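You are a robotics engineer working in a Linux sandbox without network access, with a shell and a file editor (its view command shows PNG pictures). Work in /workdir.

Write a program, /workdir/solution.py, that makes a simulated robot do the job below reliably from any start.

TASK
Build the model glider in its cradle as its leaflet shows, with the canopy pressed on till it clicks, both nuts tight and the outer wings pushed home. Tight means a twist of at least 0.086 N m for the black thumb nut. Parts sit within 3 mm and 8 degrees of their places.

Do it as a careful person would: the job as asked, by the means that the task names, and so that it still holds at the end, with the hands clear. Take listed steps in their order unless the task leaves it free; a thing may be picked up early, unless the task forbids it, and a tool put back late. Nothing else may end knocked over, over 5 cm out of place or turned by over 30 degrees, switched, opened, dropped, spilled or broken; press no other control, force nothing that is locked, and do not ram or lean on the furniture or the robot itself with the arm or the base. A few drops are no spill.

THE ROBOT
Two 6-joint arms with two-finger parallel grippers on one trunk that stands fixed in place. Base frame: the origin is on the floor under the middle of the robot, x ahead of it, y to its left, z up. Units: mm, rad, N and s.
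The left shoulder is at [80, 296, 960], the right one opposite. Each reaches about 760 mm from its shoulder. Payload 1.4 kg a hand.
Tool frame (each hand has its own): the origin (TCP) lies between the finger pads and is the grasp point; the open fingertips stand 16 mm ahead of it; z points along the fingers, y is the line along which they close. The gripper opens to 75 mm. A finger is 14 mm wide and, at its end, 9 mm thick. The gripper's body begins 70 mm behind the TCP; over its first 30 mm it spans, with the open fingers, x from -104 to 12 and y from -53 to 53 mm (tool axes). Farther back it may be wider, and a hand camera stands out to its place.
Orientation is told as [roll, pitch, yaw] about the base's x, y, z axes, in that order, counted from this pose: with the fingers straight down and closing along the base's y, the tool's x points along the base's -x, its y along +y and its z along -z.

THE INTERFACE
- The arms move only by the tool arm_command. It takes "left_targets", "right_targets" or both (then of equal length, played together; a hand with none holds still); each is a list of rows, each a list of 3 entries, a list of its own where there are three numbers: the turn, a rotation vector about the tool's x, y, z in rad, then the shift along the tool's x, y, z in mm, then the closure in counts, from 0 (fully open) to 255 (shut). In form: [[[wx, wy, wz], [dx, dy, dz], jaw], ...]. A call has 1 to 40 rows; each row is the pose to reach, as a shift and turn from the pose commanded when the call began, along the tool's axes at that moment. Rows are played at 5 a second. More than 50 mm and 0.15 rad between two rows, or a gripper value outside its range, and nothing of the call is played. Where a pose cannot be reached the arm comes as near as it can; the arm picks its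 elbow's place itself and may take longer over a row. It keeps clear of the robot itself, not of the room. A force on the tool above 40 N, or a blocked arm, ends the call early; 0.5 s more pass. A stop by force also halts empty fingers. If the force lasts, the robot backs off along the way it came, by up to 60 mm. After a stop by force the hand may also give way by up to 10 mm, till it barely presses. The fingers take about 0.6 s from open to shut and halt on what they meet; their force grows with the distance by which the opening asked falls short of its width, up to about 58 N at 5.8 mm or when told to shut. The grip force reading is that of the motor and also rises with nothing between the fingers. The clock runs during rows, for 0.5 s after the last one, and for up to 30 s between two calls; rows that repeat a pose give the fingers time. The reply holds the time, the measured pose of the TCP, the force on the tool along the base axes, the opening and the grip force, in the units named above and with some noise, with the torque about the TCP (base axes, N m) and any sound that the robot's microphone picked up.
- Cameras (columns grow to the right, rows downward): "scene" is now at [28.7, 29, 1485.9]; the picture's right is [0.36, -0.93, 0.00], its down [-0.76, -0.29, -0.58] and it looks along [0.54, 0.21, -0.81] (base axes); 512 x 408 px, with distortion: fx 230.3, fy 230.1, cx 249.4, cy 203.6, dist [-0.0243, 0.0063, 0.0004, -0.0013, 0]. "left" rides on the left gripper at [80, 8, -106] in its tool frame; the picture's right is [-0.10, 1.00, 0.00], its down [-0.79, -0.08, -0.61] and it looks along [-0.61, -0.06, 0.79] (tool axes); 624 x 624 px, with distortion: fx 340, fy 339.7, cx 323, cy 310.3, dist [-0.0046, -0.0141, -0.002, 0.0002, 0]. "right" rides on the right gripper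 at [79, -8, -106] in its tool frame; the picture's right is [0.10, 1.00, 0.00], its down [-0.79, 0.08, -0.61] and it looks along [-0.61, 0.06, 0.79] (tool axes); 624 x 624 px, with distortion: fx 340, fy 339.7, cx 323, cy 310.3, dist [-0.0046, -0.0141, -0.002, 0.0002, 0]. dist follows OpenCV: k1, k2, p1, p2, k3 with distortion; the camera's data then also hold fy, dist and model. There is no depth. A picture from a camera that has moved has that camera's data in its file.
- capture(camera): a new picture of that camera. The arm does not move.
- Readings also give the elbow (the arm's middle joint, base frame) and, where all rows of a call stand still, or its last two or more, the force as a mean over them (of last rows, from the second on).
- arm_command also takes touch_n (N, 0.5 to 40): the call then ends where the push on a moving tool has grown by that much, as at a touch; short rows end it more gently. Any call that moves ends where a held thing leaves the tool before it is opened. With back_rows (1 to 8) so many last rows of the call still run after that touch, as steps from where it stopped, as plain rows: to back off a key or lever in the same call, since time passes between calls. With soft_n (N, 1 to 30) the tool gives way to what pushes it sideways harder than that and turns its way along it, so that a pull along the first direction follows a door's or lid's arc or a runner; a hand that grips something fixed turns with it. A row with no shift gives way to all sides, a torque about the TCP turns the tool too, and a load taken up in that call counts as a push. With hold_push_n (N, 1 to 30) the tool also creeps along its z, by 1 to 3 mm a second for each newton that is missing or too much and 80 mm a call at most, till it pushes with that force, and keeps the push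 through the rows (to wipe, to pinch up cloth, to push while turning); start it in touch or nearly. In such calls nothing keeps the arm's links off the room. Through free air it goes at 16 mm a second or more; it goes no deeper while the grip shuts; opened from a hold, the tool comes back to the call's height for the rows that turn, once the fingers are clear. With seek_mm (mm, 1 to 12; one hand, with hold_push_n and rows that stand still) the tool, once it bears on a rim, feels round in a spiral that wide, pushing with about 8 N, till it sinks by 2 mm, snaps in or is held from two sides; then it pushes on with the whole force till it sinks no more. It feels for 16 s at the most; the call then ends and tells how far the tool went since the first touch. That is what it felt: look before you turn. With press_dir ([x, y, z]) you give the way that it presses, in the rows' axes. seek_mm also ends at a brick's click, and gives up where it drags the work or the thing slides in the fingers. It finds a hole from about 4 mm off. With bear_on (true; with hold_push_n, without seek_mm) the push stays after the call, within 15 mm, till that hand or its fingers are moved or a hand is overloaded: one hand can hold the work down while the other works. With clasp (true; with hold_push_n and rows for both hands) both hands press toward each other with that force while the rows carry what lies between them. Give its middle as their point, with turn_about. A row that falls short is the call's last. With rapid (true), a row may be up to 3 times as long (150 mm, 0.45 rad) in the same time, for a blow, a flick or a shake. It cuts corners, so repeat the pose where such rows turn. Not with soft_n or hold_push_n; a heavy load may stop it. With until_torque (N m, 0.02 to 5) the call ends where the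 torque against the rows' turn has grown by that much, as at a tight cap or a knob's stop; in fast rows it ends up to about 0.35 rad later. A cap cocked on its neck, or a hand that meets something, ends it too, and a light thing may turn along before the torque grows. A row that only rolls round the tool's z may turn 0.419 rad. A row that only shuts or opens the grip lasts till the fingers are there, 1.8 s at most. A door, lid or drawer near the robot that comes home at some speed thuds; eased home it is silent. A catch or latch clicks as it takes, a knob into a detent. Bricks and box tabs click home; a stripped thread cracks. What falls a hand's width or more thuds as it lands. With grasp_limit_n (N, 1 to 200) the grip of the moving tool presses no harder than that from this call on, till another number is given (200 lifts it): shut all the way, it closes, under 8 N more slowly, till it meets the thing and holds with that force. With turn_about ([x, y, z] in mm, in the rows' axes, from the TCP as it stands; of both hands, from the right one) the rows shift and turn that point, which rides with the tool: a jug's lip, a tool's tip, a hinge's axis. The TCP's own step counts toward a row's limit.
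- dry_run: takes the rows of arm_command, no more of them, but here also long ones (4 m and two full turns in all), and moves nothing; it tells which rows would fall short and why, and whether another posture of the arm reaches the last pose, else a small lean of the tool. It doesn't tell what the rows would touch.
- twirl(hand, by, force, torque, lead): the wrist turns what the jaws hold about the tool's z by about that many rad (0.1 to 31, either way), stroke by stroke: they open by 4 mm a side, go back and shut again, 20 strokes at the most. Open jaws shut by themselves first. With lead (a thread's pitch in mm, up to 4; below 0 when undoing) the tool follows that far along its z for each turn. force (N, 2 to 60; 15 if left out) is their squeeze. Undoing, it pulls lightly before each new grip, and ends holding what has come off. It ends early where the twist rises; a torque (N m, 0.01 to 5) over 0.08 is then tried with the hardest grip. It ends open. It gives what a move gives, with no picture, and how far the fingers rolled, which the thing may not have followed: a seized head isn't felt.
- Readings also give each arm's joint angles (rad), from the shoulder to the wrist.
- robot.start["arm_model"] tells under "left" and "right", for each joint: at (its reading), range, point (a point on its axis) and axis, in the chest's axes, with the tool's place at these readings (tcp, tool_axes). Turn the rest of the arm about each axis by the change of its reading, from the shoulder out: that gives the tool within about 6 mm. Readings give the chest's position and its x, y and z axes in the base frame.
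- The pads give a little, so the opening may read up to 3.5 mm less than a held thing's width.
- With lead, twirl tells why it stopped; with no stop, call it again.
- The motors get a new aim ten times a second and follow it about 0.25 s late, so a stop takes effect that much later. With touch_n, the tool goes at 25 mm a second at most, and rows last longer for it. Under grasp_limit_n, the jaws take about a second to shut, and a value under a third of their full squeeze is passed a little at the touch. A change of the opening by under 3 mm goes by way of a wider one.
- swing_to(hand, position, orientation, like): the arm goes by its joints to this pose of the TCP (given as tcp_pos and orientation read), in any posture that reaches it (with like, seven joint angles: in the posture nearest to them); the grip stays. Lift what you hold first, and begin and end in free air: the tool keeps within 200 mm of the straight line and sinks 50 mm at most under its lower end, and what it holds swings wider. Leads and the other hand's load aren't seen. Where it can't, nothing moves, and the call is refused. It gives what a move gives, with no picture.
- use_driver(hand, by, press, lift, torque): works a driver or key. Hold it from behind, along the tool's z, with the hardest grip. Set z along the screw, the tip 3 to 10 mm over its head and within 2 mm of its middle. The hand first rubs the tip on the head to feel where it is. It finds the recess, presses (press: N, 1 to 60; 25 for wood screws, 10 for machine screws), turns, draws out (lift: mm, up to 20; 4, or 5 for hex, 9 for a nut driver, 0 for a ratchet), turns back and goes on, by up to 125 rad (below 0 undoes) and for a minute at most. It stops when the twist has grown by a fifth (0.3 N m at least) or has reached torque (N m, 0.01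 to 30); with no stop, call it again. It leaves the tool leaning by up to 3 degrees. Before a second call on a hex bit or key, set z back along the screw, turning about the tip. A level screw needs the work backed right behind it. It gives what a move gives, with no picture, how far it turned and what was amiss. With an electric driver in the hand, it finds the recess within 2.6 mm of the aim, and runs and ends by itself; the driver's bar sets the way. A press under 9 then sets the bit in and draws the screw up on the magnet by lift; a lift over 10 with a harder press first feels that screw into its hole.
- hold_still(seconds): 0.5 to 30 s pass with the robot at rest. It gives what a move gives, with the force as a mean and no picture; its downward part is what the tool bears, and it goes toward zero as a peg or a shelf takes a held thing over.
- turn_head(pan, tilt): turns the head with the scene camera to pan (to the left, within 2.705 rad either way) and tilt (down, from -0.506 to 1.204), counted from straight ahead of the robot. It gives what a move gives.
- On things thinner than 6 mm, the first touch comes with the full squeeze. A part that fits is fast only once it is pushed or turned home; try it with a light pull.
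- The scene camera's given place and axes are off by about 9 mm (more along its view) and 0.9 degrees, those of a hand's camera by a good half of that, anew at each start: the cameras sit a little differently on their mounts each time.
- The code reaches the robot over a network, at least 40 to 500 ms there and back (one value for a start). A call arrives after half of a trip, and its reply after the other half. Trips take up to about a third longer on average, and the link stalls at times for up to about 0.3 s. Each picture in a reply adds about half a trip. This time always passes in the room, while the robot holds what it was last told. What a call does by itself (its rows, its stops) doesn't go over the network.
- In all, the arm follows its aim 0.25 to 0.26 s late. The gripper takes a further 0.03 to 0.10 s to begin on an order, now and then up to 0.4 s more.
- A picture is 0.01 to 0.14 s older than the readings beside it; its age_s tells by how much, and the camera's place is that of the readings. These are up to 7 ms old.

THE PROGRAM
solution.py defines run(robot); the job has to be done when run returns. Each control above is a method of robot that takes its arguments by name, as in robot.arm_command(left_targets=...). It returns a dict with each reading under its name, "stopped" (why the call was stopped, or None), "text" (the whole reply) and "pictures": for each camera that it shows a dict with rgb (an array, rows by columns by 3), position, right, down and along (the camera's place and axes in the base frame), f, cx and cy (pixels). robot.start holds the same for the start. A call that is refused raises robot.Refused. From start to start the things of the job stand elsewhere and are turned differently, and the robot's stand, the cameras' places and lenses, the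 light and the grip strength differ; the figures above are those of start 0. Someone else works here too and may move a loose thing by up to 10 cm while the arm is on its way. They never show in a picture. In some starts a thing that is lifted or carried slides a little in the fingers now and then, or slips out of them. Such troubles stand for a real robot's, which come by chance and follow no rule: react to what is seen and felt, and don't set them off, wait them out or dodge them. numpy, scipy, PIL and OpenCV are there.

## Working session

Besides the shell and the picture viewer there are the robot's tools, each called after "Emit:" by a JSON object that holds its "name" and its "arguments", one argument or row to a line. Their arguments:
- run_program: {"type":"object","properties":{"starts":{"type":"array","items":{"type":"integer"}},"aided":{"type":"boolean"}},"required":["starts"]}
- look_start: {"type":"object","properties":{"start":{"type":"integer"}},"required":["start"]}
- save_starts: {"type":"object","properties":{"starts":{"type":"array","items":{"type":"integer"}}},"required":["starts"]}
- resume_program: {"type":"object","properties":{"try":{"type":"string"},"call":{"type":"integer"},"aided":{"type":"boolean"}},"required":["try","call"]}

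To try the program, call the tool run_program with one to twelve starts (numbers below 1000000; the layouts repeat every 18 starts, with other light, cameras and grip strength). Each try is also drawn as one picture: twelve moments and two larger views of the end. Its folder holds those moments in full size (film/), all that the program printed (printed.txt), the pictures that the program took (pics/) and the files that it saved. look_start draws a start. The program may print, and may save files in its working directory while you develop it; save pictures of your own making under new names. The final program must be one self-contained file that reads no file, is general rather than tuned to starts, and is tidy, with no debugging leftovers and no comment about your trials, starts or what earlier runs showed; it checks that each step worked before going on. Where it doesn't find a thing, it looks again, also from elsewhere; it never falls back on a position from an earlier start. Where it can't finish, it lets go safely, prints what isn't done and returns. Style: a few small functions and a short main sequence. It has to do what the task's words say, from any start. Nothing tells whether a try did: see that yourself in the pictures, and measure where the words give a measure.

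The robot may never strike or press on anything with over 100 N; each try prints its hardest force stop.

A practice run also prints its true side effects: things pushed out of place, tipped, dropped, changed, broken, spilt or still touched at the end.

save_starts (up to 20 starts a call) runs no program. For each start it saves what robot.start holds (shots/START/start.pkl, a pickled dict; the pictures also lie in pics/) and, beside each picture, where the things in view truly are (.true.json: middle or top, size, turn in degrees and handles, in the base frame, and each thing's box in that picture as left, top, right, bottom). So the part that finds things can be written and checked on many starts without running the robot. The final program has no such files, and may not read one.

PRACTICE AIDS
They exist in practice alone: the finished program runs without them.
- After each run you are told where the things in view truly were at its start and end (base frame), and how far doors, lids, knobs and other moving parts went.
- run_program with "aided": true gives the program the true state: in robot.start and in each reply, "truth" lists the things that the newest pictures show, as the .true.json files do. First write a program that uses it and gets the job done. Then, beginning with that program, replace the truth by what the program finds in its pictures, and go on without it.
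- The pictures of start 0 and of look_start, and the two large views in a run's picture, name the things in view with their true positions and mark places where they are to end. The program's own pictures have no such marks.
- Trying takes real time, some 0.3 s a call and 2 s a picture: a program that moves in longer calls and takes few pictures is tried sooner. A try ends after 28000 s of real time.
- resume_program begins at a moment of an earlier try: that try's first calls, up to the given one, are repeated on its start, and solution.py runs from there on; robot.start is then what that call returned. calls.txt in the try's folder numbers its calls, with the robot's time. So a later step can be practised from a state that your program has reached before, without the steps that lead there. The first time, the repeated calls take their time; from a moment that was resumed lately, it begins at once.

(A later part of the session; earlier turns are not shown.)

View /tmp/m1.png

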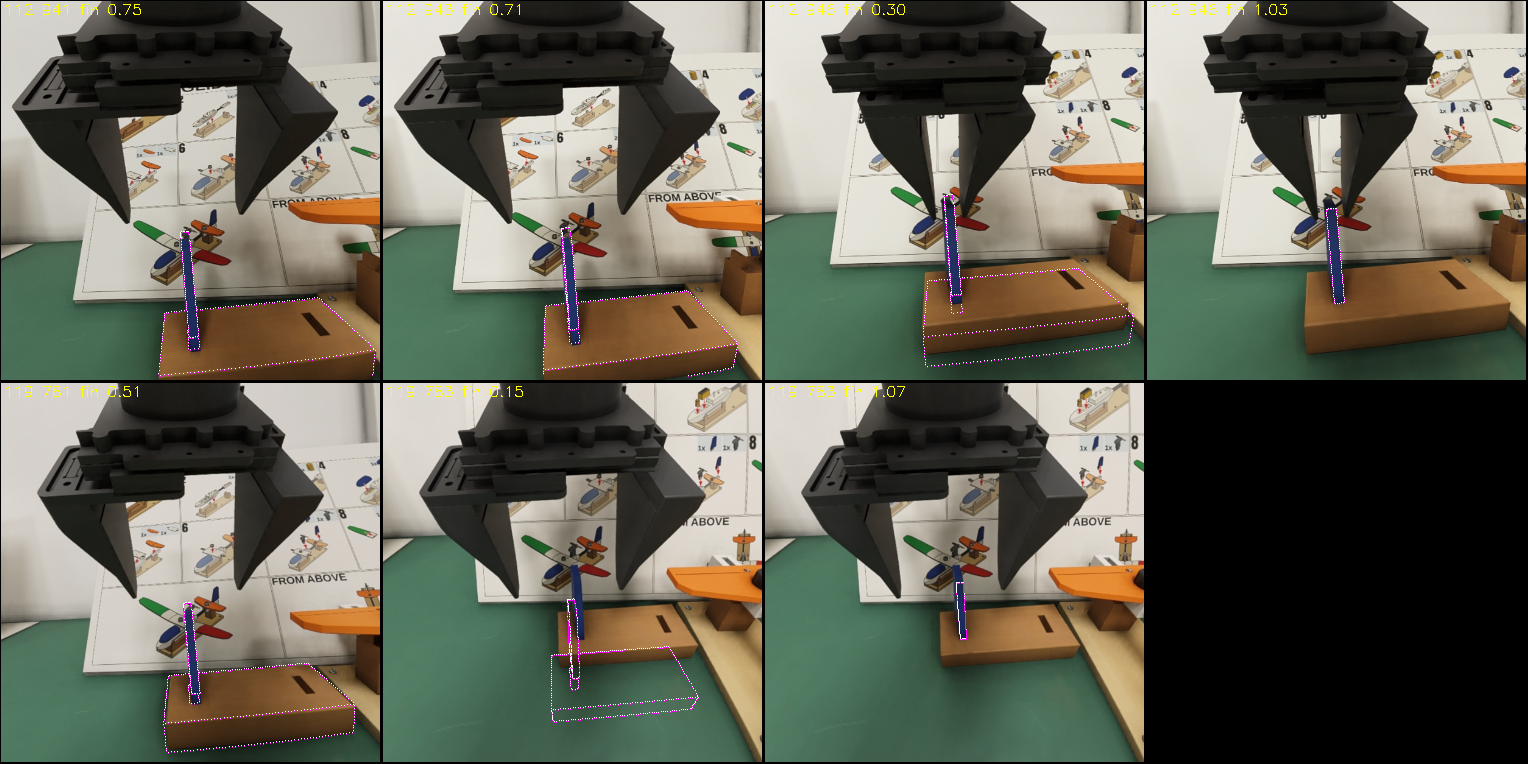

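```bash
cd /workdir && ls && wc -l src/*.py && cat /tmp/t2.py
```

```text
dev
old
pics
runs
shots
solution.py
src
start0
    18 src/00_head.py
   152 src/10_geometry.py
   167 src/20_models.py
   225 src/30_vision.py
   241 src/40_arm.py
   149 src/45_parts.py
   215 src/50_bench.py
   193 src/55_plan.py
   519 src/60_skills.py
   153 src/70_main.py
  2032 total
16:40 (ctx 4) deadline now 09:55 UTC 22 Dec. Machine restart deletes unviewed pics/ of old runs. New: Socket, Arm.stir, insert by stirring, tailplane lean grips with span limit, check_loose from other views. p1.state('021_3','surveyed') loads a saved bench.
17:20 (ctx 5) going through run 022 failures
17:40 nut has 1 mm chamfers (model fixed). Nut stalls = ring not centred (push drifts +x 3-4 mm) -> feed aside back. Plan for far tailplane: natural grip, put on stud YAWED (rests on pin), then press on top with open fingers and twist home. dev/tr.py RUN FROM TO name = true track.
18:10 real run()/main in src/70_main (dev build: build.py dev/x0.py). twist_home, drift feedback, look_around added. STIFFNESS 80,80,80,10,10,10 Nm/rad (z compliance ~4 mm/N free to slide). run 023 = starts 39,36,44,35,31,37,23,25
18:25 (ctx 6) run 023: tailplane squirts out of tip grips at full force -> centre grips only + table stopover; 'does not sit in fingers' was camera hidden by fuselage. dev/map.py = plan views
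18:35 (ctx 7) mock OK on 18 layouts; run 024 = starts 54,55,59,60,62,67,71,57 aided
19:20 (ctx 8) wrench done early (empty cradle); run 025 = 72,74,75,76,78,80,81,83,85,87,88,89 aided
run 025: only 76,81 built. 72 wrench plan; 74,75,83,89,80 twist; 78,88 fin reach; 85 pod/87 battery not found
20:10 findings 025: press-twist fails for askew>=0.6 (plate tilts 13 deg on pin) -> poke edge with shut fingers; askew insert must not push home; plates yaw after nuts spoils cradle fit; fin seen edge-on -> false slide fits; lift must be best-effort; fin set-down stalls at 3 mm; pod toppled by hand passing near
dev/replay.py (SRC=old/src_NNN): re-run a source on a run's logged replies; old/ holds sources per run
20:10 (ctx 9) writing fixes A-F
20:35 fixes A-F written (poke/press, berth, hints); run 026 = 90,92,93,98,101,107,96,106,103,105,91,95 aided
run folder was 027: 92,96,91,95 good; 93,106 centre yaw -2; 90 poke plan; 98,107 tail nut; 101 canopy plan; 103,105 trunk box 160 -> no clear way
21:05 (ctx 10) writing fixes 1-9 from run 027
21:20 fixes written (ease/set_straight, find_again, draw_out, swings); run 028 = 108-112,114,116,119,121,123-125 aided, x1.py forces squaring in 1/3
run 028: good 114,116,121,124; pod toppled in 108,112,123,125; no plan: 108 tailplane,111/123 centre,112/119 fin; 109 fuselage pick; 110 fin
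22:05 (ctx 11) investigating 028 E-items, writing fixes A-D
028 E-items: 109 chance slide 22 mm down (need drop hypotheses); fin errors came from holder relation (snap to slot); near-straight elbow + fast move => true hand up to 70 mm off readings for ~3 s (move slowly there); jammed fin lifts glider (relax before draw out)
import sys,json; sys.path.insert(0,'/workdir/dev')
import lib,logs,cv2,numpy as np
from geo import save
L=lib.load(99);ims=[]
for run,at in (('112',889),('110',838),('119',672),('114',None),('124',None),('121',None)):
    F=[f for f in logs.fits('028_start'+run) if f['name']=='fin' and f['pose'][2,3]>815 and (at is None or f['at']==at)];f=F[0]
    j=json.load(open(f['file'][:-3]+'json'));j=j.get('camera',j) if isinstance(j.get('camera'),dict) else j
    rgb=cv2.imread(f['file'])[...,::-1]
    P=L.Picture(dict(j,rgb=rgb),f['camera']);P.free=np.unpackbits(f['free']).reshape(624,624)
    t=L.Thing('fin',L.fin_shape(),f['pose'].copy());q=L.fit([P],t,L.spread((3,.7,4),(2,3,2)),[t])
    print(run,f['at'],'%.2f>%.2f'%(f['q'],q),(t.pose-f['pose'])[:3,3].round(1))
    uv=L.trace(P,t,[t])[1];c=(uv.min(0)+uv.max(0))/2;s=400/(np.ptp(uv,axis=0).max()+40)
    M=np.array([[-s,0,130+s*c[0]],[0,-s,200+s*c[1]]]);im=cv2.warpAffine(np.ascontiguousarray(rgb),M,(260,400),flags=cv2.INTER_CUBIC)
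    for u in np.rint(uv@M[:,:2].T+M[:,2]).astype(int): im[u[1],u[0]]=(255,0,255)
    ims.append(im)
cv2.imwrite('/tmp/m1.png',np.hstack(ims)[...,::-1])
```

```bash
cd /workdir && cat src/00_head.py src/10_geometry.py src/20_models.py
```

```text
"""Builds the model glider in its cradle, in the order of its leaflet. Units: mm, rad, N."""
import re
from collections import namedtuple
from contextlib import suppress
from copy import copy
from itertools import islice, pairwise, product

import cv2
import numpy as np
from numpy.lib.stride_tricks import sliding_window_view
from numpy.linalg import norm
from scipy.ndimage import maximum_filter1d
from scipy.optimize import least_squares
from scipy.spatial import ConvexHull
from scipy.spatial.transform import Rotation

TABLE = 740.0
WORKSPACE = (160, 740), (-520, 620)
# ---------------------------------------------------------------- geometry

def rx(a):
    return np.array([[1, 0, 0], [0, np.cos(a), -np.sin(a)], [0, np.sin(a), np.cos(a)]])


def ry(a):
    return np.array([[np.cos(a), 0, np.sin(a)], [0, 1, 0], [-np.sin(a), 0, np.cos(a)]])


def rz(a):
    return np.array([[np.cos(a), -np.sin(a), 0], [np.sin(a), np.cos(a), 0], [0, 0, 1]])


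def pose(position=(0, 0, 0), turn=np.eye(3)):
    matrix = np.eye(4)
    matrix[:3, :3], matrix[:3, 3] = turn, position
    return matrix


def inv(matrix):
    return pose(-matrix[:3, :3].T @ matrix[:3, 3], matrix[:3, :3].T)


def apply(matrix, points):
    return np.asarray(points, float) @ matrix[:3, :3].T + matrix[:3, 3]


def from_step(step):
    """The pose that a shift and a rotation vector stand for."""
    return pose(step[:3], Rotation.from_rotvec(step[3:6]).as_matrix())


def to_step(matrix):
    return np.r_[matrix[:3, 3], Rotation.from_matrix(matrix[:3, :3]).as_rotvec()]


def heading(matrix):
    return np.arctan2(matrix[1, 0] - matrix[0, 1], matrix[0, 0] + matrix[1, 1])


def raised(matrix, height):
    return pose((0, 0, height)) @ matrix


def unit(vectors):
    return vectors / (norm(vectors, axis=-1, keepdims=True) + 1e-9)


def spread(shift, turn):
    """Standard deviations of a pose, from mm and degrees."""
    return np.r_[np.ones(3) * shift, np.ones(3) * np.radians(turn)]


class Shape:
    """Convex solids (colour, corners) and flat marks (colour, outline, normal), sampled along their edges and faces.
    A solid without a colour is known only roughly: it hides and hinders, but its edges are not looked for."""

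    def __init__(self, solids, marks=()):
        self.solids, self.marks = solids, marks
        self.corners = np.vstack([item[1] for item in (*solids, *marks)])
        self.low, self.high = self.corners.min(0), self.corners.max(0)
        self.middle = (self.low + self.high) / 2
        self.radius = norm(self.corners - self.middle, axis=1).max()
        hulls = [ConvexHull(corners) for _, corners in solids]
        planes = [np.unique(hull.equations.round(4), axis=0) for hull in hulls]
        self.planes, self.first = np.vstack(planes), np.cumsum([0] + [len(p) for p in planes[:-1]])
        self.sample_edges(hulls)
        self.sample_faces(hulls)
        self.probes = np.vstack([self.corners, self.points[::max(2, len(self.points) // 350)], self.skin[:200]])

    def sample_edges(self, hulls):
        edges, base = [], 0
        for (colour, corners), hull in zip(self.solids, hulls):
            for i, k in np.argwhere(hull.neighbors > np.arange(len(hull.neighbors))[:, None]):
                one, other = hull.equations[[i, hull.neighbors[i, k]], :3]
                if one @ other < 0.9999:
                    edges.append((*(base + np.delete(hull.simplices[i], k)), one, other, one + other, one @ other < 0.6, colour))
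            base += len(corners)
        for colour, corners, normal in self.marks:
            for k, corner in enumerate(corners):
                inward = corners.mean(0) - corner
                edges.append((base + k, base + (k + 1) % len(corners), normal, normal, inward, True, colour))
            base += len(corners)
        start, end, *traits = map(np.array, zip(*edges))
        length = norm(self.corners[end] - self.corners[start], axis=1)
        count = np.maximum(1, np.round(length / np.clip(self.radius / 30, 0.7, 2))).astype(int)
        self.start, self.end, self.length = (np.repeat(v, count) for v in (start, end, length / count))
        self.normal1, self.normal2, self.outward, self.sharp, self.colour = (np.repeat(v, count, axis=0) for v in traits)
        self.share = np.concatenate([(np.arange(n) + 0.5) / n for n in count])[:, None]
        self.points = self.corners[self.start] * (1 - self.share) + self.corners[self.end] * self.share
        self.along = unit(self.corners[self.end] - self.corners[self.start])

    def sample_faces(self, hulls, count=500):
        random = np.random.default_rng(0)
        faces = np.vstack([hull.points[hull.simplices] for hull in hulls])
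        area = norm(np.cross(faces[:, 1] - faces[:, 0], faces[:, 2] - faces[:, 0]), axis=1)
        chosen = random.choice(len(faces), count, p=area / area.sum())
        self.skin = np.einsum('nk,nkd->nd', random.dirichlet((1, 1, 1), count), faces[chosen])
        self.skin_normal = np.vstack([hull.equations[:, :3] for hull in hulls])[chosen]
        self.skin_colour = np.repeat([colour for colour, _ in self.solids], [len(h.simplices) for h in hulls])[chosen]

    def distance(self, points):
        """A lower bound of each point's distance from the solids, negative inside."""
        return np.maximum.reduceat(points @ self.planes[:, :3].T + self.planes[:, 3], self.first, axis=1).min(1)

    def gap(self, points, most):
        """How near the points come to the solids, if nearer than the most."""
        near = points[((points > self.low - most) & (points < self.high + most)).all(1)]
        return min(self.distance(near).min(), most) if len(near) else most

    def hides(self, points, eye, grow):
        """Which points the solids, grown by so much, hide from the eye."""
        ray = eye - points
        nearest = np.clip(((self.middle - points) * ray).sum(1) / (ray * ray).sum(1), 0, 1)
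        near = norm(points + nearest[:, None] * ray - self.middle, axis=1) < self.radius + 3
        room = grow - points[near] @ self.planes[:, :3].T - self.planes[:, 3]
        rate = ray[near] @ self.planes[:, :3].T + 1e-9
        enter = np.maximum.reduceat(np.where(rate < 0, room / rate, 0), self.first, axis=1)
        leave = np.minimum.reduceat(np.where(rate > 0, room / rate, 1), self.first, axis=1)
        near[near] = (np.maximum(enter, 0) < leave).any(1)
        return near

    def outline(self, eye):
        """The edge samples that show from the eye, and which of them lie on the silhouette."""
        one, other = (((eye - self.points) * normal).sum(1) for normal in (self.normal1, self.normal2))
        shown = np.flatnonzero(np.where(self.sharp, np.maximum(one, other) > 0, one * other < 0) & (self.colour != ''))
        shown = shown[~self.hides(self.points[shown], eye, -0.15)]
        return shown, (one * other < 0)[shown]


class Thing:
    """A rigid body. Its place is given in its parent's frame, or in the base frame if it has none.
    Its anchor is the place that each new look at it starts from."""
    berth = 0  # how much farther than from other things the hands keep from it

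    def __init__(self, name, shape, place=None, parent=None):
        self.name, self.shape, self.place, self.parent, self.anchor = name, shape, place, parent, place

    @property
    def pose(self):
        return self.parent.pose @ self.place if self.parent else self.place

    @property
    def middle(self):
        return apply(self.pose, self.shape.middle)

    def put(self, where, parent):
        self.parent, self.place = parent, from_step(to_step(inv(parent.pose) @ where if parent else where))

    def rides_on(self, other):
        return self is other or (self.parent is not None and self.parent.rides_on(other))
# ---------------------------------------------------------------- models of the parts

UP, SPARE_SLOT = (0, 0, 1), (0, 80, 0)
COLOURS = {  # typical colour, tolerance of its tint, darkest and lightest value
    'mat': ((75, 115, 92), 0.03, 40, 190), 'white': ((240, 238, 232), 0.035, 130, 400), 'black': ((42, 44, 43), 0.05, 0, 75),
    'grey': ((107, 111, 111), 0.025, 60, 200), 'slate': ((54, 60, 54), 0.05, 30, 95), 'steel': ((160, 155, 155), 0.05, 70, 400), 'hole': ((120, 110, 100), 1.0, 0, 400),
    'blue': ((38, 64, 135), 0.08, 50, 230), 'red': ((226, 55, 48), 0.07, 110, 400), 'green': ((58, 185, 92), 0.05, 110, 300),
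    'orange': ((237, 122, 38), 0.045, 150, 400), 'yellow': ((160, 135, 22), 0.06, 60, 400), 'brass': ((165, 128, 38), 0.045, 65, 400),
    'olive': ((74, 71, 29), 0.085, 30, 400), 'copper': ((130, 62, 20), 0.08, 35, 300), 'wood': ((152, 106, 61), 0.04, 60, 250), 'ply': ((205, 173, 116), 0.03, 120, 400)}


def mirrored(points):
    points = np.array(points, float)
    return np.vstack([points, points[::-1] * (1, -1, 1)])


def box(x0, x1, y0, y1, z0, z1):
    return np.array(list(product((x0, x1), (y0, y1), (z0, z1))), float)


def slab(outline, z0, z1):
    return mirrored([(x, y, z) for z in (z0, z1) for x, y in outline])


def oblong(x0, x1, half, z):
    return mirrored([(x0, half, z), (x1, half, z)])


def ring(x, z, radius, count=16):
    angles = np.arange(count) * 2 * np.pi / count
    return np.c_[x + radius * np.cos(angles), radius * np.sin(angles), np.full(count, z)]


def upright(x, *profile, count=24):
    """A turned body on a vertical axis, from (height, radius) pairs."""
    return np.vstack([ring(x, z, radius, count) for z, radius in profile])


def lying(z, *profile, count=20):
    """A turned body along x, from (x, radius) pairs."""
    return upright(z, *profile, count=count)[:, ::-1]


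def cradle_shape():
    def cheek(x0, x1, y0, y1, z0, z1):
        return np.array([(x, y, z) for x in (x0, x1) for y, z in ((y0, z0), (y1, z0), (y1, z1), (y0 + ~4.46, z1), (y0, z1 - ~2.26))])
    plate, half, end, top, post, post_half, inner, outer = ~8.46, ~23.54, ~55.14, ~29.76, ~45.54, ~14.40, ~18.51, ~40.99
    cheeks = [cheek(x0, x1, inner, half, top, ~46.66) for x0, x1 in ((-end, -outer), (outer, end))]
    cheeks.append(cheek(~188.05, ~200.11, ~9.44, post_half, post, ~55.70))
    solids = [('ply', slab([(~-71.01, 36), (~223.84, 36)], 0, plate)), ('wood', box(-end, end, -half, half, plate, top)),
              ('wood', box(~182.18, ~205.90, -post_half, post_half, plate, post))]
    return Shape(solids + [('wood', c * (1, side, 1)) for c in cheeks for side in (1, -1)], [('hole', oblong(~-26.76, ~34.45, ~3.69, top), UP)])


def fuselage_shape():
    deck, half, seat, seat_half, tail, tail_half = ~29.76, ~17.82, ~45.71, ~13.71, ~31.57, ~9.15
    sections = [(~-116.56, ~2.92, ~23.14, 15), (~-110.58, ~8.03, ~26.55, 8), (~-98.81, ~12.78, ~29.18, 3), (~-80.57, ~16.35, deck, 0),
                (~-59.17, half, deck, 0), (~50.91, half, deck, 0), (~80.08, ~13.51, deck, 8), (~107.30, ~6.74, deck, 18)]
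    hull = mirrored([(x, w, top - drop) for x, w, top, _ in sections for drop in (0, 1)])
    belly = mirrored([point for x, w, top, low in sections for point in
                      ((x, w - 0.3, top - 1), (x, w - 0.3, 0.6 * low + 0.4 * top), (x, 0.7 * w, 0.9 * low + 0.1 * top), (x, 0.4 * w, low))])
    solids = [('white', hull), ('', belly), ('black', lying(~23.75, (105, 5), (159, 5))), ('black', box(~-30.60, ~29.19, -3, 3, ~-8.09, 0)),
              ('white', slab([(~-3.89, seat_half), (~50.53, seat_half), (~76.06, ~9.75), (~89.26, ~6.03)], deck, seat)),
              ('white', box(~158.80, ~232.09, -tail_half, tail_half, ~17.77, tail))]
    for x, foot, top, radius in ((~19.32, seat, ~63.20, 2.4), (~43.26, seat, ~52.14, 2), (~175.06, tail, ~45.12, 2.4), (~195.02, tail, ~37.89, 2)):
        solids.append(('steel', upright(x, (foot, radius), (top, radius), count=12)))
    holes = [ring(~-68.60, deck, ~7.44, 24), oblong(~-55.16, ~-14.16, ~9.50, deck), oblong(~65.27, ~83.06, ~2.87, seat), oblong(~207.02, ~226.86, ~2.90, tail)]
    x0, x1, z0, z1 = ~-55.58, ~44.25, ~17.96, ~22.00
    stripe = np.array([(x0, half, z0), (x1, half, z0), (x1, half, z1), (x0, half, z1)])
    return Shape(solids, [('hole', hole, UP) for hole in holes] + [('hole', stripe * (1, side, 1), (0, side, 0)) for side in (1, -1)])


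def aerofoil(y, front=-28, rear=28, thickness=1.0):
    profile = [(-28, 0), (-28, ~4.52), (~-25.23, ~7.15), (~-17.18, ~9.60), (-8, 10), (~6.29, ~8.37), (28, ~2.96), (28, 0)]
    return np.array([(front + (x + 28) / 56 * (rear - front), y, z * thickness) for x, z in profile])


def centre_shape():
    end, front, rear, under, over, slope = ~44.37, ~-13.12, ~-3.19, ~3.21, ~6.16, ~0.12
    sections = ((end, 0, 0), (~65.29, 0, 0), (~70.24, ~2.47, ~0.96))
    tongue = np.array([(x, y, z + slope * (y - end)) for y, dx, dz in sections for x in (front + dx, rear - dx) for z in (under + dz, over - dz)])
    return Shape([('white', mirrored(aerofoil(end))), ('black', tongue), ('black', tongue * (1, -1, 1))],
                 [('hole', ring(~-10.13, ~9.85, ~2.84), UP), ('hole', ring(~13.83, ~6.05, ~2.34), UP)])


def wing_shape(colour, side):
    joint = aerofoil(~40.23)
    outer = [joint, aerofoil(~110.49, ~-25.94, ~24.84, ~0.87), aerofoil(~155.09, ~-20.12, ~20.91, ~0.66), aerofoil(170, ~-9.25, ~16.84, ~0.41)]
    x0, x1, z0, z1 = ~-13.67, ~-2.60, ~3.43, ~6.82
    socket = np.array([(x0, 0, z0), (x1, 0, z0), (x1, 0, z1), (x0, 0, z1)])
    return Shape([('white', np.vstack([aerofoil(0), joint]) * (1, side, 1)), (colour, np.vstack(outer) * (1, side, 1))],
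                 [('hole', socket, (0, -side, 0))])


def tailplane_shape():
    top, tip = ~5.74, ~66.18
    return Shape([('orange', slab([(~-21.29, ~12.00), (~-10.30, ~58.09), (~-1.22, tip), (21, tip)], 0, top))],
                 [('hole', ring(~-7.19, top, ~2.93), UP), ('hole', ring(~12.84, top, ~2.41), UP)])


def pod_shape():
    axis, radius, rear, hub, prop, half, tab = ~48.75, ~9.15, ~12.06, ~19.08, ~22.10, ~4.46, ~8.59
    stations = ((3, 0.5, ~2.41), (~15.41, ~1.09, ~4.09), (~30.24, 0.8, ~2.17))
    blade = np.array([(prop + s * dx, y, s * dz) for y, dx, dz in stations for s in (1, -1)] + [(prop + 1, 13, 0), (prop - 1, 13, 0)])
    return Shape([('grey', lying(axis, (~-22.15, ~2.20), (~-17.07, ~7.13), (~-9.11, radius), (rear, radius))),
                  ('copper', lying(axis, (rear, 7.5), (hub, 7.5))), ('black', lying(axis, (hub, ~3.75), (~24.70, ~3.58), (~29.49, 0.5), count=10)),
                  ('black', blade + (0, 0, axis)), ('black', blade * (1, -1, -1) + (0, 0, axis)),
                  ('slate', box(~-10.57, ~10.49, -half, half, 12, axis - 7)), ('slate', box(-tab, tab, -2.5, 2.5, 0, 12))])


def fin_shape():
    top = ~55.86
    outline = ((~-12.14, 0), (~4.82, ~51.88), (~9.84, top), (~25.66, top), (~29.83, ~51.95), (~25.81, 0))
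    tab = box(-9.5, 9.5, -2.5, 2.5, -11, 0)
    return Shape([('blue', mirrored([(x, 3, z) for x, z in outline])), ('', tab)], [('ply', tab[[0, 1, 3, 2]], (-1, 0, 0))])


def canopy_shape():
    sections = ((-46, ~5.68, ~1.77), (~-37.92, ~12.07, ~10.95), (~-23.34, ~16.35, ~17.62), (~0.08, ~17.39, ~21.23), (~24.62, ~17.27, ~20.98), (46, ~16.47, ~19.01))
    arch = np.abs([(np.cos(a), np.sin(a)) for a in np.linspace(0, np.pi / 2, 7)]) ** ~0.63
    return Shape([('blue', mirrored([(x, half * c, height * s) for x, half, height in sections for c, s in arch]))])


def battery_shape():
    label = ~16.88
    return Shape([('yellow', box(-20, 20, -9, 9, 0, 24))], [('yellow', oblong(-label, label, ~6.39, 24), UP)])


def weight_shape():
    """The weight, whose bright side mirrors the mat."""
    return Shape([('olive', upright(0, (0, 5.5), (1.5, 7), (22, 7))), ('brass', upright(0, (22, 7), (22.5, 7), (24, 5.5)))])


def nut_shape():
    return Shape([('black', upright(0, (0, 7.9), (1, 8.9), (10, 8.9), (11, 7.9)))])


def rack_shape(front, rear, half, rail):
    """A holder's plate and its two rails, under a part that lies on them."""
    return Shape([('', box(front, rear, -half, half, -18, -12))]
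                 + [('', box(front + 5, rear - 5, y - 4, y + 4, -12, 0)) for y in (rail, -rail)])


def trestle_shape():
    """The fuselage's holder, under the fuselage."""
    cheeks = [box(x, x + 20, y, y + 8, 0, 16) for x, y in product((-60, 36), (-26, 18))]
    return Shape([('', block) for block in (box(-61, 189, -26, 26, -16, 0), box(165, 189, -15, 15, 0, 16), *cheeks)])


def stand_shape():
    """The fin's holder with its spare slot, under the fin."""
    return Shape([('wood', box(-25, 25, -20, 100, -20, 0))], [('hole', oblong(-10.3, 10.3, 3.3, 0) + SPARE_SLOT, UP)])


def finger_shape(side):
    """A finger in the tool's frame, with the jaws shut."""
    sections = ((16, -6.6, 5.7, 0.3, 2.7), (2.2, -18.6, 5.8, 0.35, 5.0), (-12.8, -31.9, 5.9, 1.15, 7.7), (-54.4, -68.7, 6.2, 3.5, 25.0))
    corners = np.array([(x, side * y, z) for z, far, near, inner, outer in sections for x in (far, near) for y in (inner, outer)])
    return Shape([('', corners[k:k + 8]) for k in (0, 4, 8)] + [('', box(-97, 6.2, -25 * side, 26 * side, -64, -55))],
                 [('hole', corners[[2, 6, 14, 15, 11, 3]], (1, 0, 0)), ('hole', corners[[0, 4, 12, 14, 6, 2]], (0, -side, 0))])


def hand_shape():
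    """The gripper's body, the wrist and the camera on its stalk, in the tool's frame."""
    camera = apply(pose((80, 0, -106), ry(-0.66)), box(-15, 15, -24, 24, -28, 0))
    return Shape([('black', box(-104, 12, -53, 53, -100, -62)), ('', upright(-44, (-200, 70), (-125, 70), (-100, 35), count=8)),
                  ('black', camera), ('', box(0, 85, -20, 20, -140, -112))])
```

```bash
cd /workdir && cat src/30_vision.py
```

```text
# ---------------------------------------------------------------- vision

class Picture:
    """A picture with its camera's pose, its colours balanced on the green mat."""

    def __init__(self, shot, camera):
        self.camera, self.maps = camera, {}
        self.matrix = np.array([[shot['f'], 0, shot['cx']], [0, shot['fy'], shot['cy']], [0, 0, 1]])
        self.dist = np.array(shot['dist'], float)
        self.rgb = shot['rgb'].astype('f4')
        hue, saturation, value = cv2.split(cv2.cvtColor(self.rgb, cv2.COLOR_RGB2HSV))
        mat = (abs(hue - 145) < 30) & (abs(saturation - 0.37) < 0.17) & (value > 40)
        gain = COLOURS['mat'][0] / np.median(self.rgb[mat], axis=0) if mat.mean() > 0.02 else np.ones(3)
        self.tint, self.light = tint_and_light(cv2.GaussianBlur(self.rgb, (0, 0), 0.6) * gain.astype('f4'))
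        self.free = np.pad(np.ones(np.array(mat.shape) - 12, 'u1'), 6)

    @property
    def eye(self):
        return self.camera[:3, 3]

    def cover(self, things):
        """Leaves out the part of the picture that these things take up."""
        for thing in things:
            for _, corners in thing.shape.solids[:1 if thing.name in ('left', 'right') else None]:
                outline = cv2.convexHull(self.project(apply(thing.pose, corners)).clip(-3000, 3000).round().astype('i4'))
                cv2.fillConvexPoly(self.free, outline, 0)
                cv2.polylines(self.free, [outline], True, 0, 6)

    def project(self, points):
        local = (points - self.eye) @ self.camera[:3, :3]
        x, y = (local[..., k] / np.maximum(local[..., 2], 1e-3) for k in (0, 1))
        k1, k2, p1, p2, _ = self.dist
        r2 = np.minimum(x * x + y * y, 2.5)
        radial = 1 + k1 * r2 + k2 * r2 * r2
        u, v = x * radial + 2 * p1 * x * y + p2 * (r2 + 2 * x * x), y * radial + p1 * (r2 + 2 * y * y) + 2 * p2 * x * y
        return np.stack([u, v], -1) * np.diag(self.matrix)[:2] + self.matrix[:2, 2]

    def is_free(self, pixels):
        at = np.clip(pixels.round(), 0, np.array(self.free.shape[::-1]) - 1).astype(int)
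        return self.free[at[..., 1], at[..., 0]] > 0

    def shows(self, points, blockers=(), grow=0.4):
        shown = self.is_free(self.project(points))
        for thing in blockers:
            into = inv(thing.pose)
            shown[shown] = ~thing.shape.hides(apply(into, points[shown]), apply(into, self.eye), grow)
        return shown

    def likeness(self, colour):
        """For each pixel, from 0 to 1, how well it suits the colour."""
        if colour not in self.maps:
            rgb, tolerance, darkest, lightest = COLOURS[colour]
            off_tint = norm(self.tint - tint_and_light(np.array(rgb, 'f4'))[0], axis=-1) / tolerance
            off_light = (self.light - np.clip(self.light, np.log(darkest + 10), np.log(lightest + 10))) / 0.15
            self.maps[colour] = np.exp(-0.5 * (off_tint ** 2 + off_light ** 2)).astype('f4')
        return self.maps[colour]

    def suits(self, colours, pixels):
        """The likeness at rows of pixels, each row for its own colour."""
        result = np.zeros(pixels.shape[:2], 'f4')
        for colour in set(colours):
            result[colours == colour] = pick(self.likeness(colour), pixels[colours == colour])
        return result


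def camera_pose(shot):
    return pose(shot['position'], Rotation.from_matrix(np.c_[shot['right'], shot['down'], shot['along']]).as_matrix())


def tint_and_light(rgb):
    return (rgb + 12) / (rgb + 12).sum(-1, keepdims=True), np.log(rgb.max(-1) + 10)


def pick(image, pixels, kind=cv2.INTER_LINEAR):
    return cv2.remap(image, pixels.astype('f4'), None, kind, borderMode=cv2.BORDER_REPLICATE)


def trace(picture, thing, scene):
    """The thing's edge samples that the picture should show: points, pixels, outward normals in the picture,
    their shift per mm of the point's shift, lengths in pixels, colours, and which lie on the silhouette."""
    shape, where = thing.shape, thing.pose
    index, rim = shape.outline(apply(inv(where), picture.eye))
    points = apply(where, shape.points[index])
    shown = picture.shows(points, [other for other in scene if other is not thing])
    index, rim, points = index[shown], rim[shown], points[shown]
    pixels = picture.project(points)
    slope = np.stack([(picture.project(points + 0.01 * axis) - pixels) / 0.01 for axis in np.eye(3)], 2)
    along, outward = (np.einsum('nij,nj->ni', slope, v[index] @ where[:3, :3].T) for v in (shape.along, shape.outward))
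    normal = unit(along[:, ::-1] * (1, -1))
    normal *= np.where((normal * outward).sum(1) < 0, -1, 1)[:, None]
    length = norm(along, axis=1) * shape.length[index]
    return points, pixels, normal, np.einsum('ni,nij->nj', normal, slope), length, shape.colour[index], rim, index


def edge_profile(picture, pixels, normal, colours, reach):
    """Along each normal, in half pixels out to the reach: the picture's gradient, and from 0 to 1 how much it looks like that edge."""
    offsets = np.arange(-reach - 0.5, reach + 0.6, 0.5)
    line = pixels[:, None] + offsets[:, None] * normal[:, None]
    across = (normal[:, ::-1] * (1, -1))[:, None]
    rgb = sum(pick(picture.rgb, line + k * across, cv2.INTER_CUBIC) for k in (-1, 0, 1)) / 3
    gradient = norm(rgb[:, 2:] - rgb[:, :-2], axis=2)
    inside = picture.suits(colours, line[:, 1:-1] - 1.8 * normal[:, None])
    peak = gradient >= maximum_filter1d(gradient, 5, axis=1)
    strength = np.maximum(gradient - 3, 0)
    return gradient, peak * strength / (strength + 8) * (0.3 + 0.7 * inside)


def gather(pictures, things, scene, pivot, reach):
    """For all shown edge samples: their outward shift in pixels per step of the pivot, their weights and their profiles."""
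    rows = []
    for picture, thing in product(pictures, things):
        points, pixels, normal, slope, length, colours, rim, _ = trace(picture, thing, scene)
        if len(points):
            shift = np.c_[slope @ pivot[:3, :3], np.cross(points - pivot[:3, 3], slope) @ pivot[:3, :3], rim]
            rows.append((shift, np.minimum(length, 4), *edge_profile(picture, pixels, normal, colours, reach)))
    return [np.concatenate(column) for column in zip(*rows)]


def coarse_step(shift, weight, likely, sigma, reach):
    """The step that lays the most edge samples on likely edges, by an annealed random search."""
    random = np.random.default_rng(0)
    rows = random.choice(len(weight), 250, p=weight / weight.sum())
    shift, likely = shift[rows, :6], likely[rows]
    steps = random.normal(size=(3000, 6)) * sigma * random.uniform(0.3, 1.3, (3000, 1))
    for blur in np.geomspace(max(reach / 8, 1.2), 0.8, 5):
        near = np.exp(-0.5 * (np.arange(-6, 6.1, 0.5) / blur) ** 2)
        padded = np.pad(likely, ((0, 0), (13, 13)))
        table = (sliding_window_view(padded, len(near), axis=1) * near).max(2)
        at = np.clip(np.rint(2 * (steps @ shift.T + reach) + 1).astype(int), 0, table.shape[1] - 1)
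        score = 60 * table[np.arange(len(rows)), at].mean(1) - 0.5 * ((steps / sigma) ** 2).sum(1)
        best = steps[np.argsort(-score)[:60]]
        scatter = np.linalg.inv(6 * shift.T @ shift / len(rows) / blur ** 2 + np.diag(4 / sigma ** 2))
        steps = np.vstack([best, np.repeat(best, 16, 0) + random.normal(size=(960, 6)) @ np.linalg.cholesky(scatter).T])
    return best[0]


def nearest_edges(gradient, likely, reach):
    """For each profile, the offset of its likeliest edge near the middle, and how likely that is."""
    offsets = np.arange(-reach, reach + 0.1, 0.5)
    at = 1 + (likely * np.exp(-0.5 * (offsets / (0.55 * reach)) ** 2))[:, 1:-1].argmax(1)
    before, here, after = (gradient[np.arange(len(at)), at + k] for k in (-1, 0, 1))
    fraction = np.clip(0.25 * (before - after) / np.minimum(before + after - 2 * here, -1e-6), -0.25, 0.25)
    return offsets[at] + fraction, likely[np.arange(len(at)), at]


def fit(pictures, thing, sigma, scene, pivot=None):
    """Moves the thing, with all that rides on it, until its edges lie on those in the pictures. Sigma tells how far off
    it may be, along and about the pivot's axes. Returns the share of its outline that the pictures bear out."""
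    things = [other for other in scene if other.rides_on(thing)]
    pivot = pose(thing.middle, thing.pose[:3, :3]) if pivot is None else pivot
    grip, step = inv(pivot) @ thing.pose, np.zeros(7)
    prior = np.diag(np.r_[sigma, 0.25] ** -2.0)
    for stage, reach in enumerate((2, 0, 4, 3, 2.5, 2.5)):
        reach = reach or np.clip(np.ceil(2.5 * np.percentile(norm(shift[:, :6] * sigma, axis=1), 80)), 5, 40)
        rows = gather(pictures, things, scene, pivot @ from_step(step), reach)
        if not rows or rows[1].sum() < 25:
            return 0.0
        shift, weight, gradient, likely = rows
        if stage == 1:
            step[:6] = coarse_step(shift, weight, likely, sigma, reach)
        elif stage > 1:
            offset, sure = nearest_edges(gradient, likely, reach)
            offset, change = offset - shift[:, 6] * step[6], np.zeros(7)
            for _ in range(4):
                miss = offset - shift @ change
                trust = weight * sure / (1 + (miss / (reach / 4)) ** 2) ** 2 / (1 + weight.sum() / 1200)
                change = np.linalg.solve(shift.T * trust @ shift + prior, shift.T @ (trust * offset) - prior @ step)
            step += change
        thing.put(pivot @ from_step(step) @ grip, thing.parent)
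    return float(np.average(np.minimum(sure / 0.5, 1) * np.exp(-0.5 * (miss / 0.9) ** 2), weights=weight))


def colour_scores(picture, shape, poses):
    """For each pose, how well the faces' colours show within the outline and not just outside of it."""
    skin = np.flatnonzero((shape.skin_colour != '') & (shape.distance(shape.skin) > -0.2))[:110]
    edge = np.random.default_rng(0).choice(np.flatnonzero((shape.normal1 != shape.normal2).any(1) & (shape.colour != '')), 260)
    turns, shifts = poses[:, :3, :3], poses[:, None, :3, 3]
    view = unit(np.einsum('nji,nj->ni', turns, picture.eye - poses[:, :3, 3]) - shape.middle)
    margin = 2 + 2 * norm(picture.eye - poses[0, :3, 3]) / picture.matrix[0, 0]
    facing = np.maximum(shape.skin_normal[skin] @ view.T, 0)
    on_rim = (shape.normal1[edge] @ view.T) * (shape.normal2[edge] @ view.T) < 0
    inside, outside = (picture.project(points @ turns.transpose(0, 2, 1) + shifts).transpose(1, 0, 2)
                       for points in (shape.skin[skin], shape.points[edge] + margin * unit(shape.outward[edge])))
    within = np.where(picture.is_free(inside), picture.suits(shape.skin_colour[skin], inside), 0.3)
    beyond = np.where(picture.is_free(outside), picture.suits(shape.colour[edge], outside), 0.3)
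    return (within * facing).sum(0) / (facing.sum(0) + 1e-6) * (1 - (beyond * on_rim).sum(0) / (on_rim.sum(0) + 1e-6))


def level_poses(places, rest):
    """The resting pose, turned about the vertical and shifted, for rows of (x, y, heading)."""
    poses = np.tile(np.eye(4), (len(places), 1, 1))
    poses[:, :3, :3], poses[:, :2, 3] = Rotation.from_euler('z', places[:, 2:]).as_matrix(), places[:, :2]
    return poses @ rest


def guesses(picture, shape, rest, blockers, count=3):
    """The likeliest few poses of a shape that rests so somewhere on the table, judged by colours."""
    random, middle = np.random.default_rng(0), apply(rest, shape.middle)
    rest, pitch = pose(-middle * (1, 1, 0)) @ rest, np.clip(shape.radius / 5, 3, 12)
    upward = (shape.skin_normal @ rest[2, :3] > 0.5) & (shape.distance(shape.skin) > -0.2)
    colour = max(COLOURS, key=list(shape.skin_colour[upward]).count)
    height = apply(rest, shape.skin[upward & (shape.skin_colour == colour)])[:, 2].mean()
    grid = np.array(list(product(np.arange(*WORKSPACE[0], pitch), np.arange(*WORKSPACE[1], pitch), [height])))
    grid = grid[picture.shows(grid)]
    size = int(np.clip(shape.radius * picture.matrix[0, 0] / (picture.eye[2] - TABLE) / 2, 1, 15))
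    near_mat = cv2.dilate(picture.likeness('mat'), np.ones((4 * size + 9,) * 2))
    promise = cv2.blur(picture.likeness(colour), (size, size)) * near_mat
    promise = promise[tuple(picture.project(grid).round().astype(int).T[::-1])] * picture.shows(grid, blockers, 3.0)
    seeds = grid[np.argsort(-promise)[:min(500, (promise > 0.15).sum())], :2]
    if not len(seeds):
        return []
    places = np.c_[seeds[random.integers(len(seeds), size=3000)], random.uniform(-np.pi, np.pi, 3000)]
    scale = np.array([pitch, pitch, 0.25])
    for shrink in (1, 0.6, 0.35, 0.2, 0):
        scores = colour_scores(picture, shape, level_poses(places, rest))
        order = np.argsort(-scores)
        cells = np.floor(places[order] / (scale * (3, 3, 2) * max(shrink, 0.6)))
        best = order[np.sort(np.unique(cells, axis=0, return_index=True)[1])][:60]
        places = np.repeat(places[best], 12, 0)
        places[np.arange(len(places)) % 12 > 0] += random.normal(size=(11 * len(best), 3)) * scale * shrink
    found = []
    for where, score in zip(level_poses(places[::12], rest), scores[best]):
        if score > 0.2 and all(norm(apply(where, shape.corners) - apply(other, shape.corners), axis=1).max() > shape.radius for other in found):
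            found.append(where)
    return found[:count]
```

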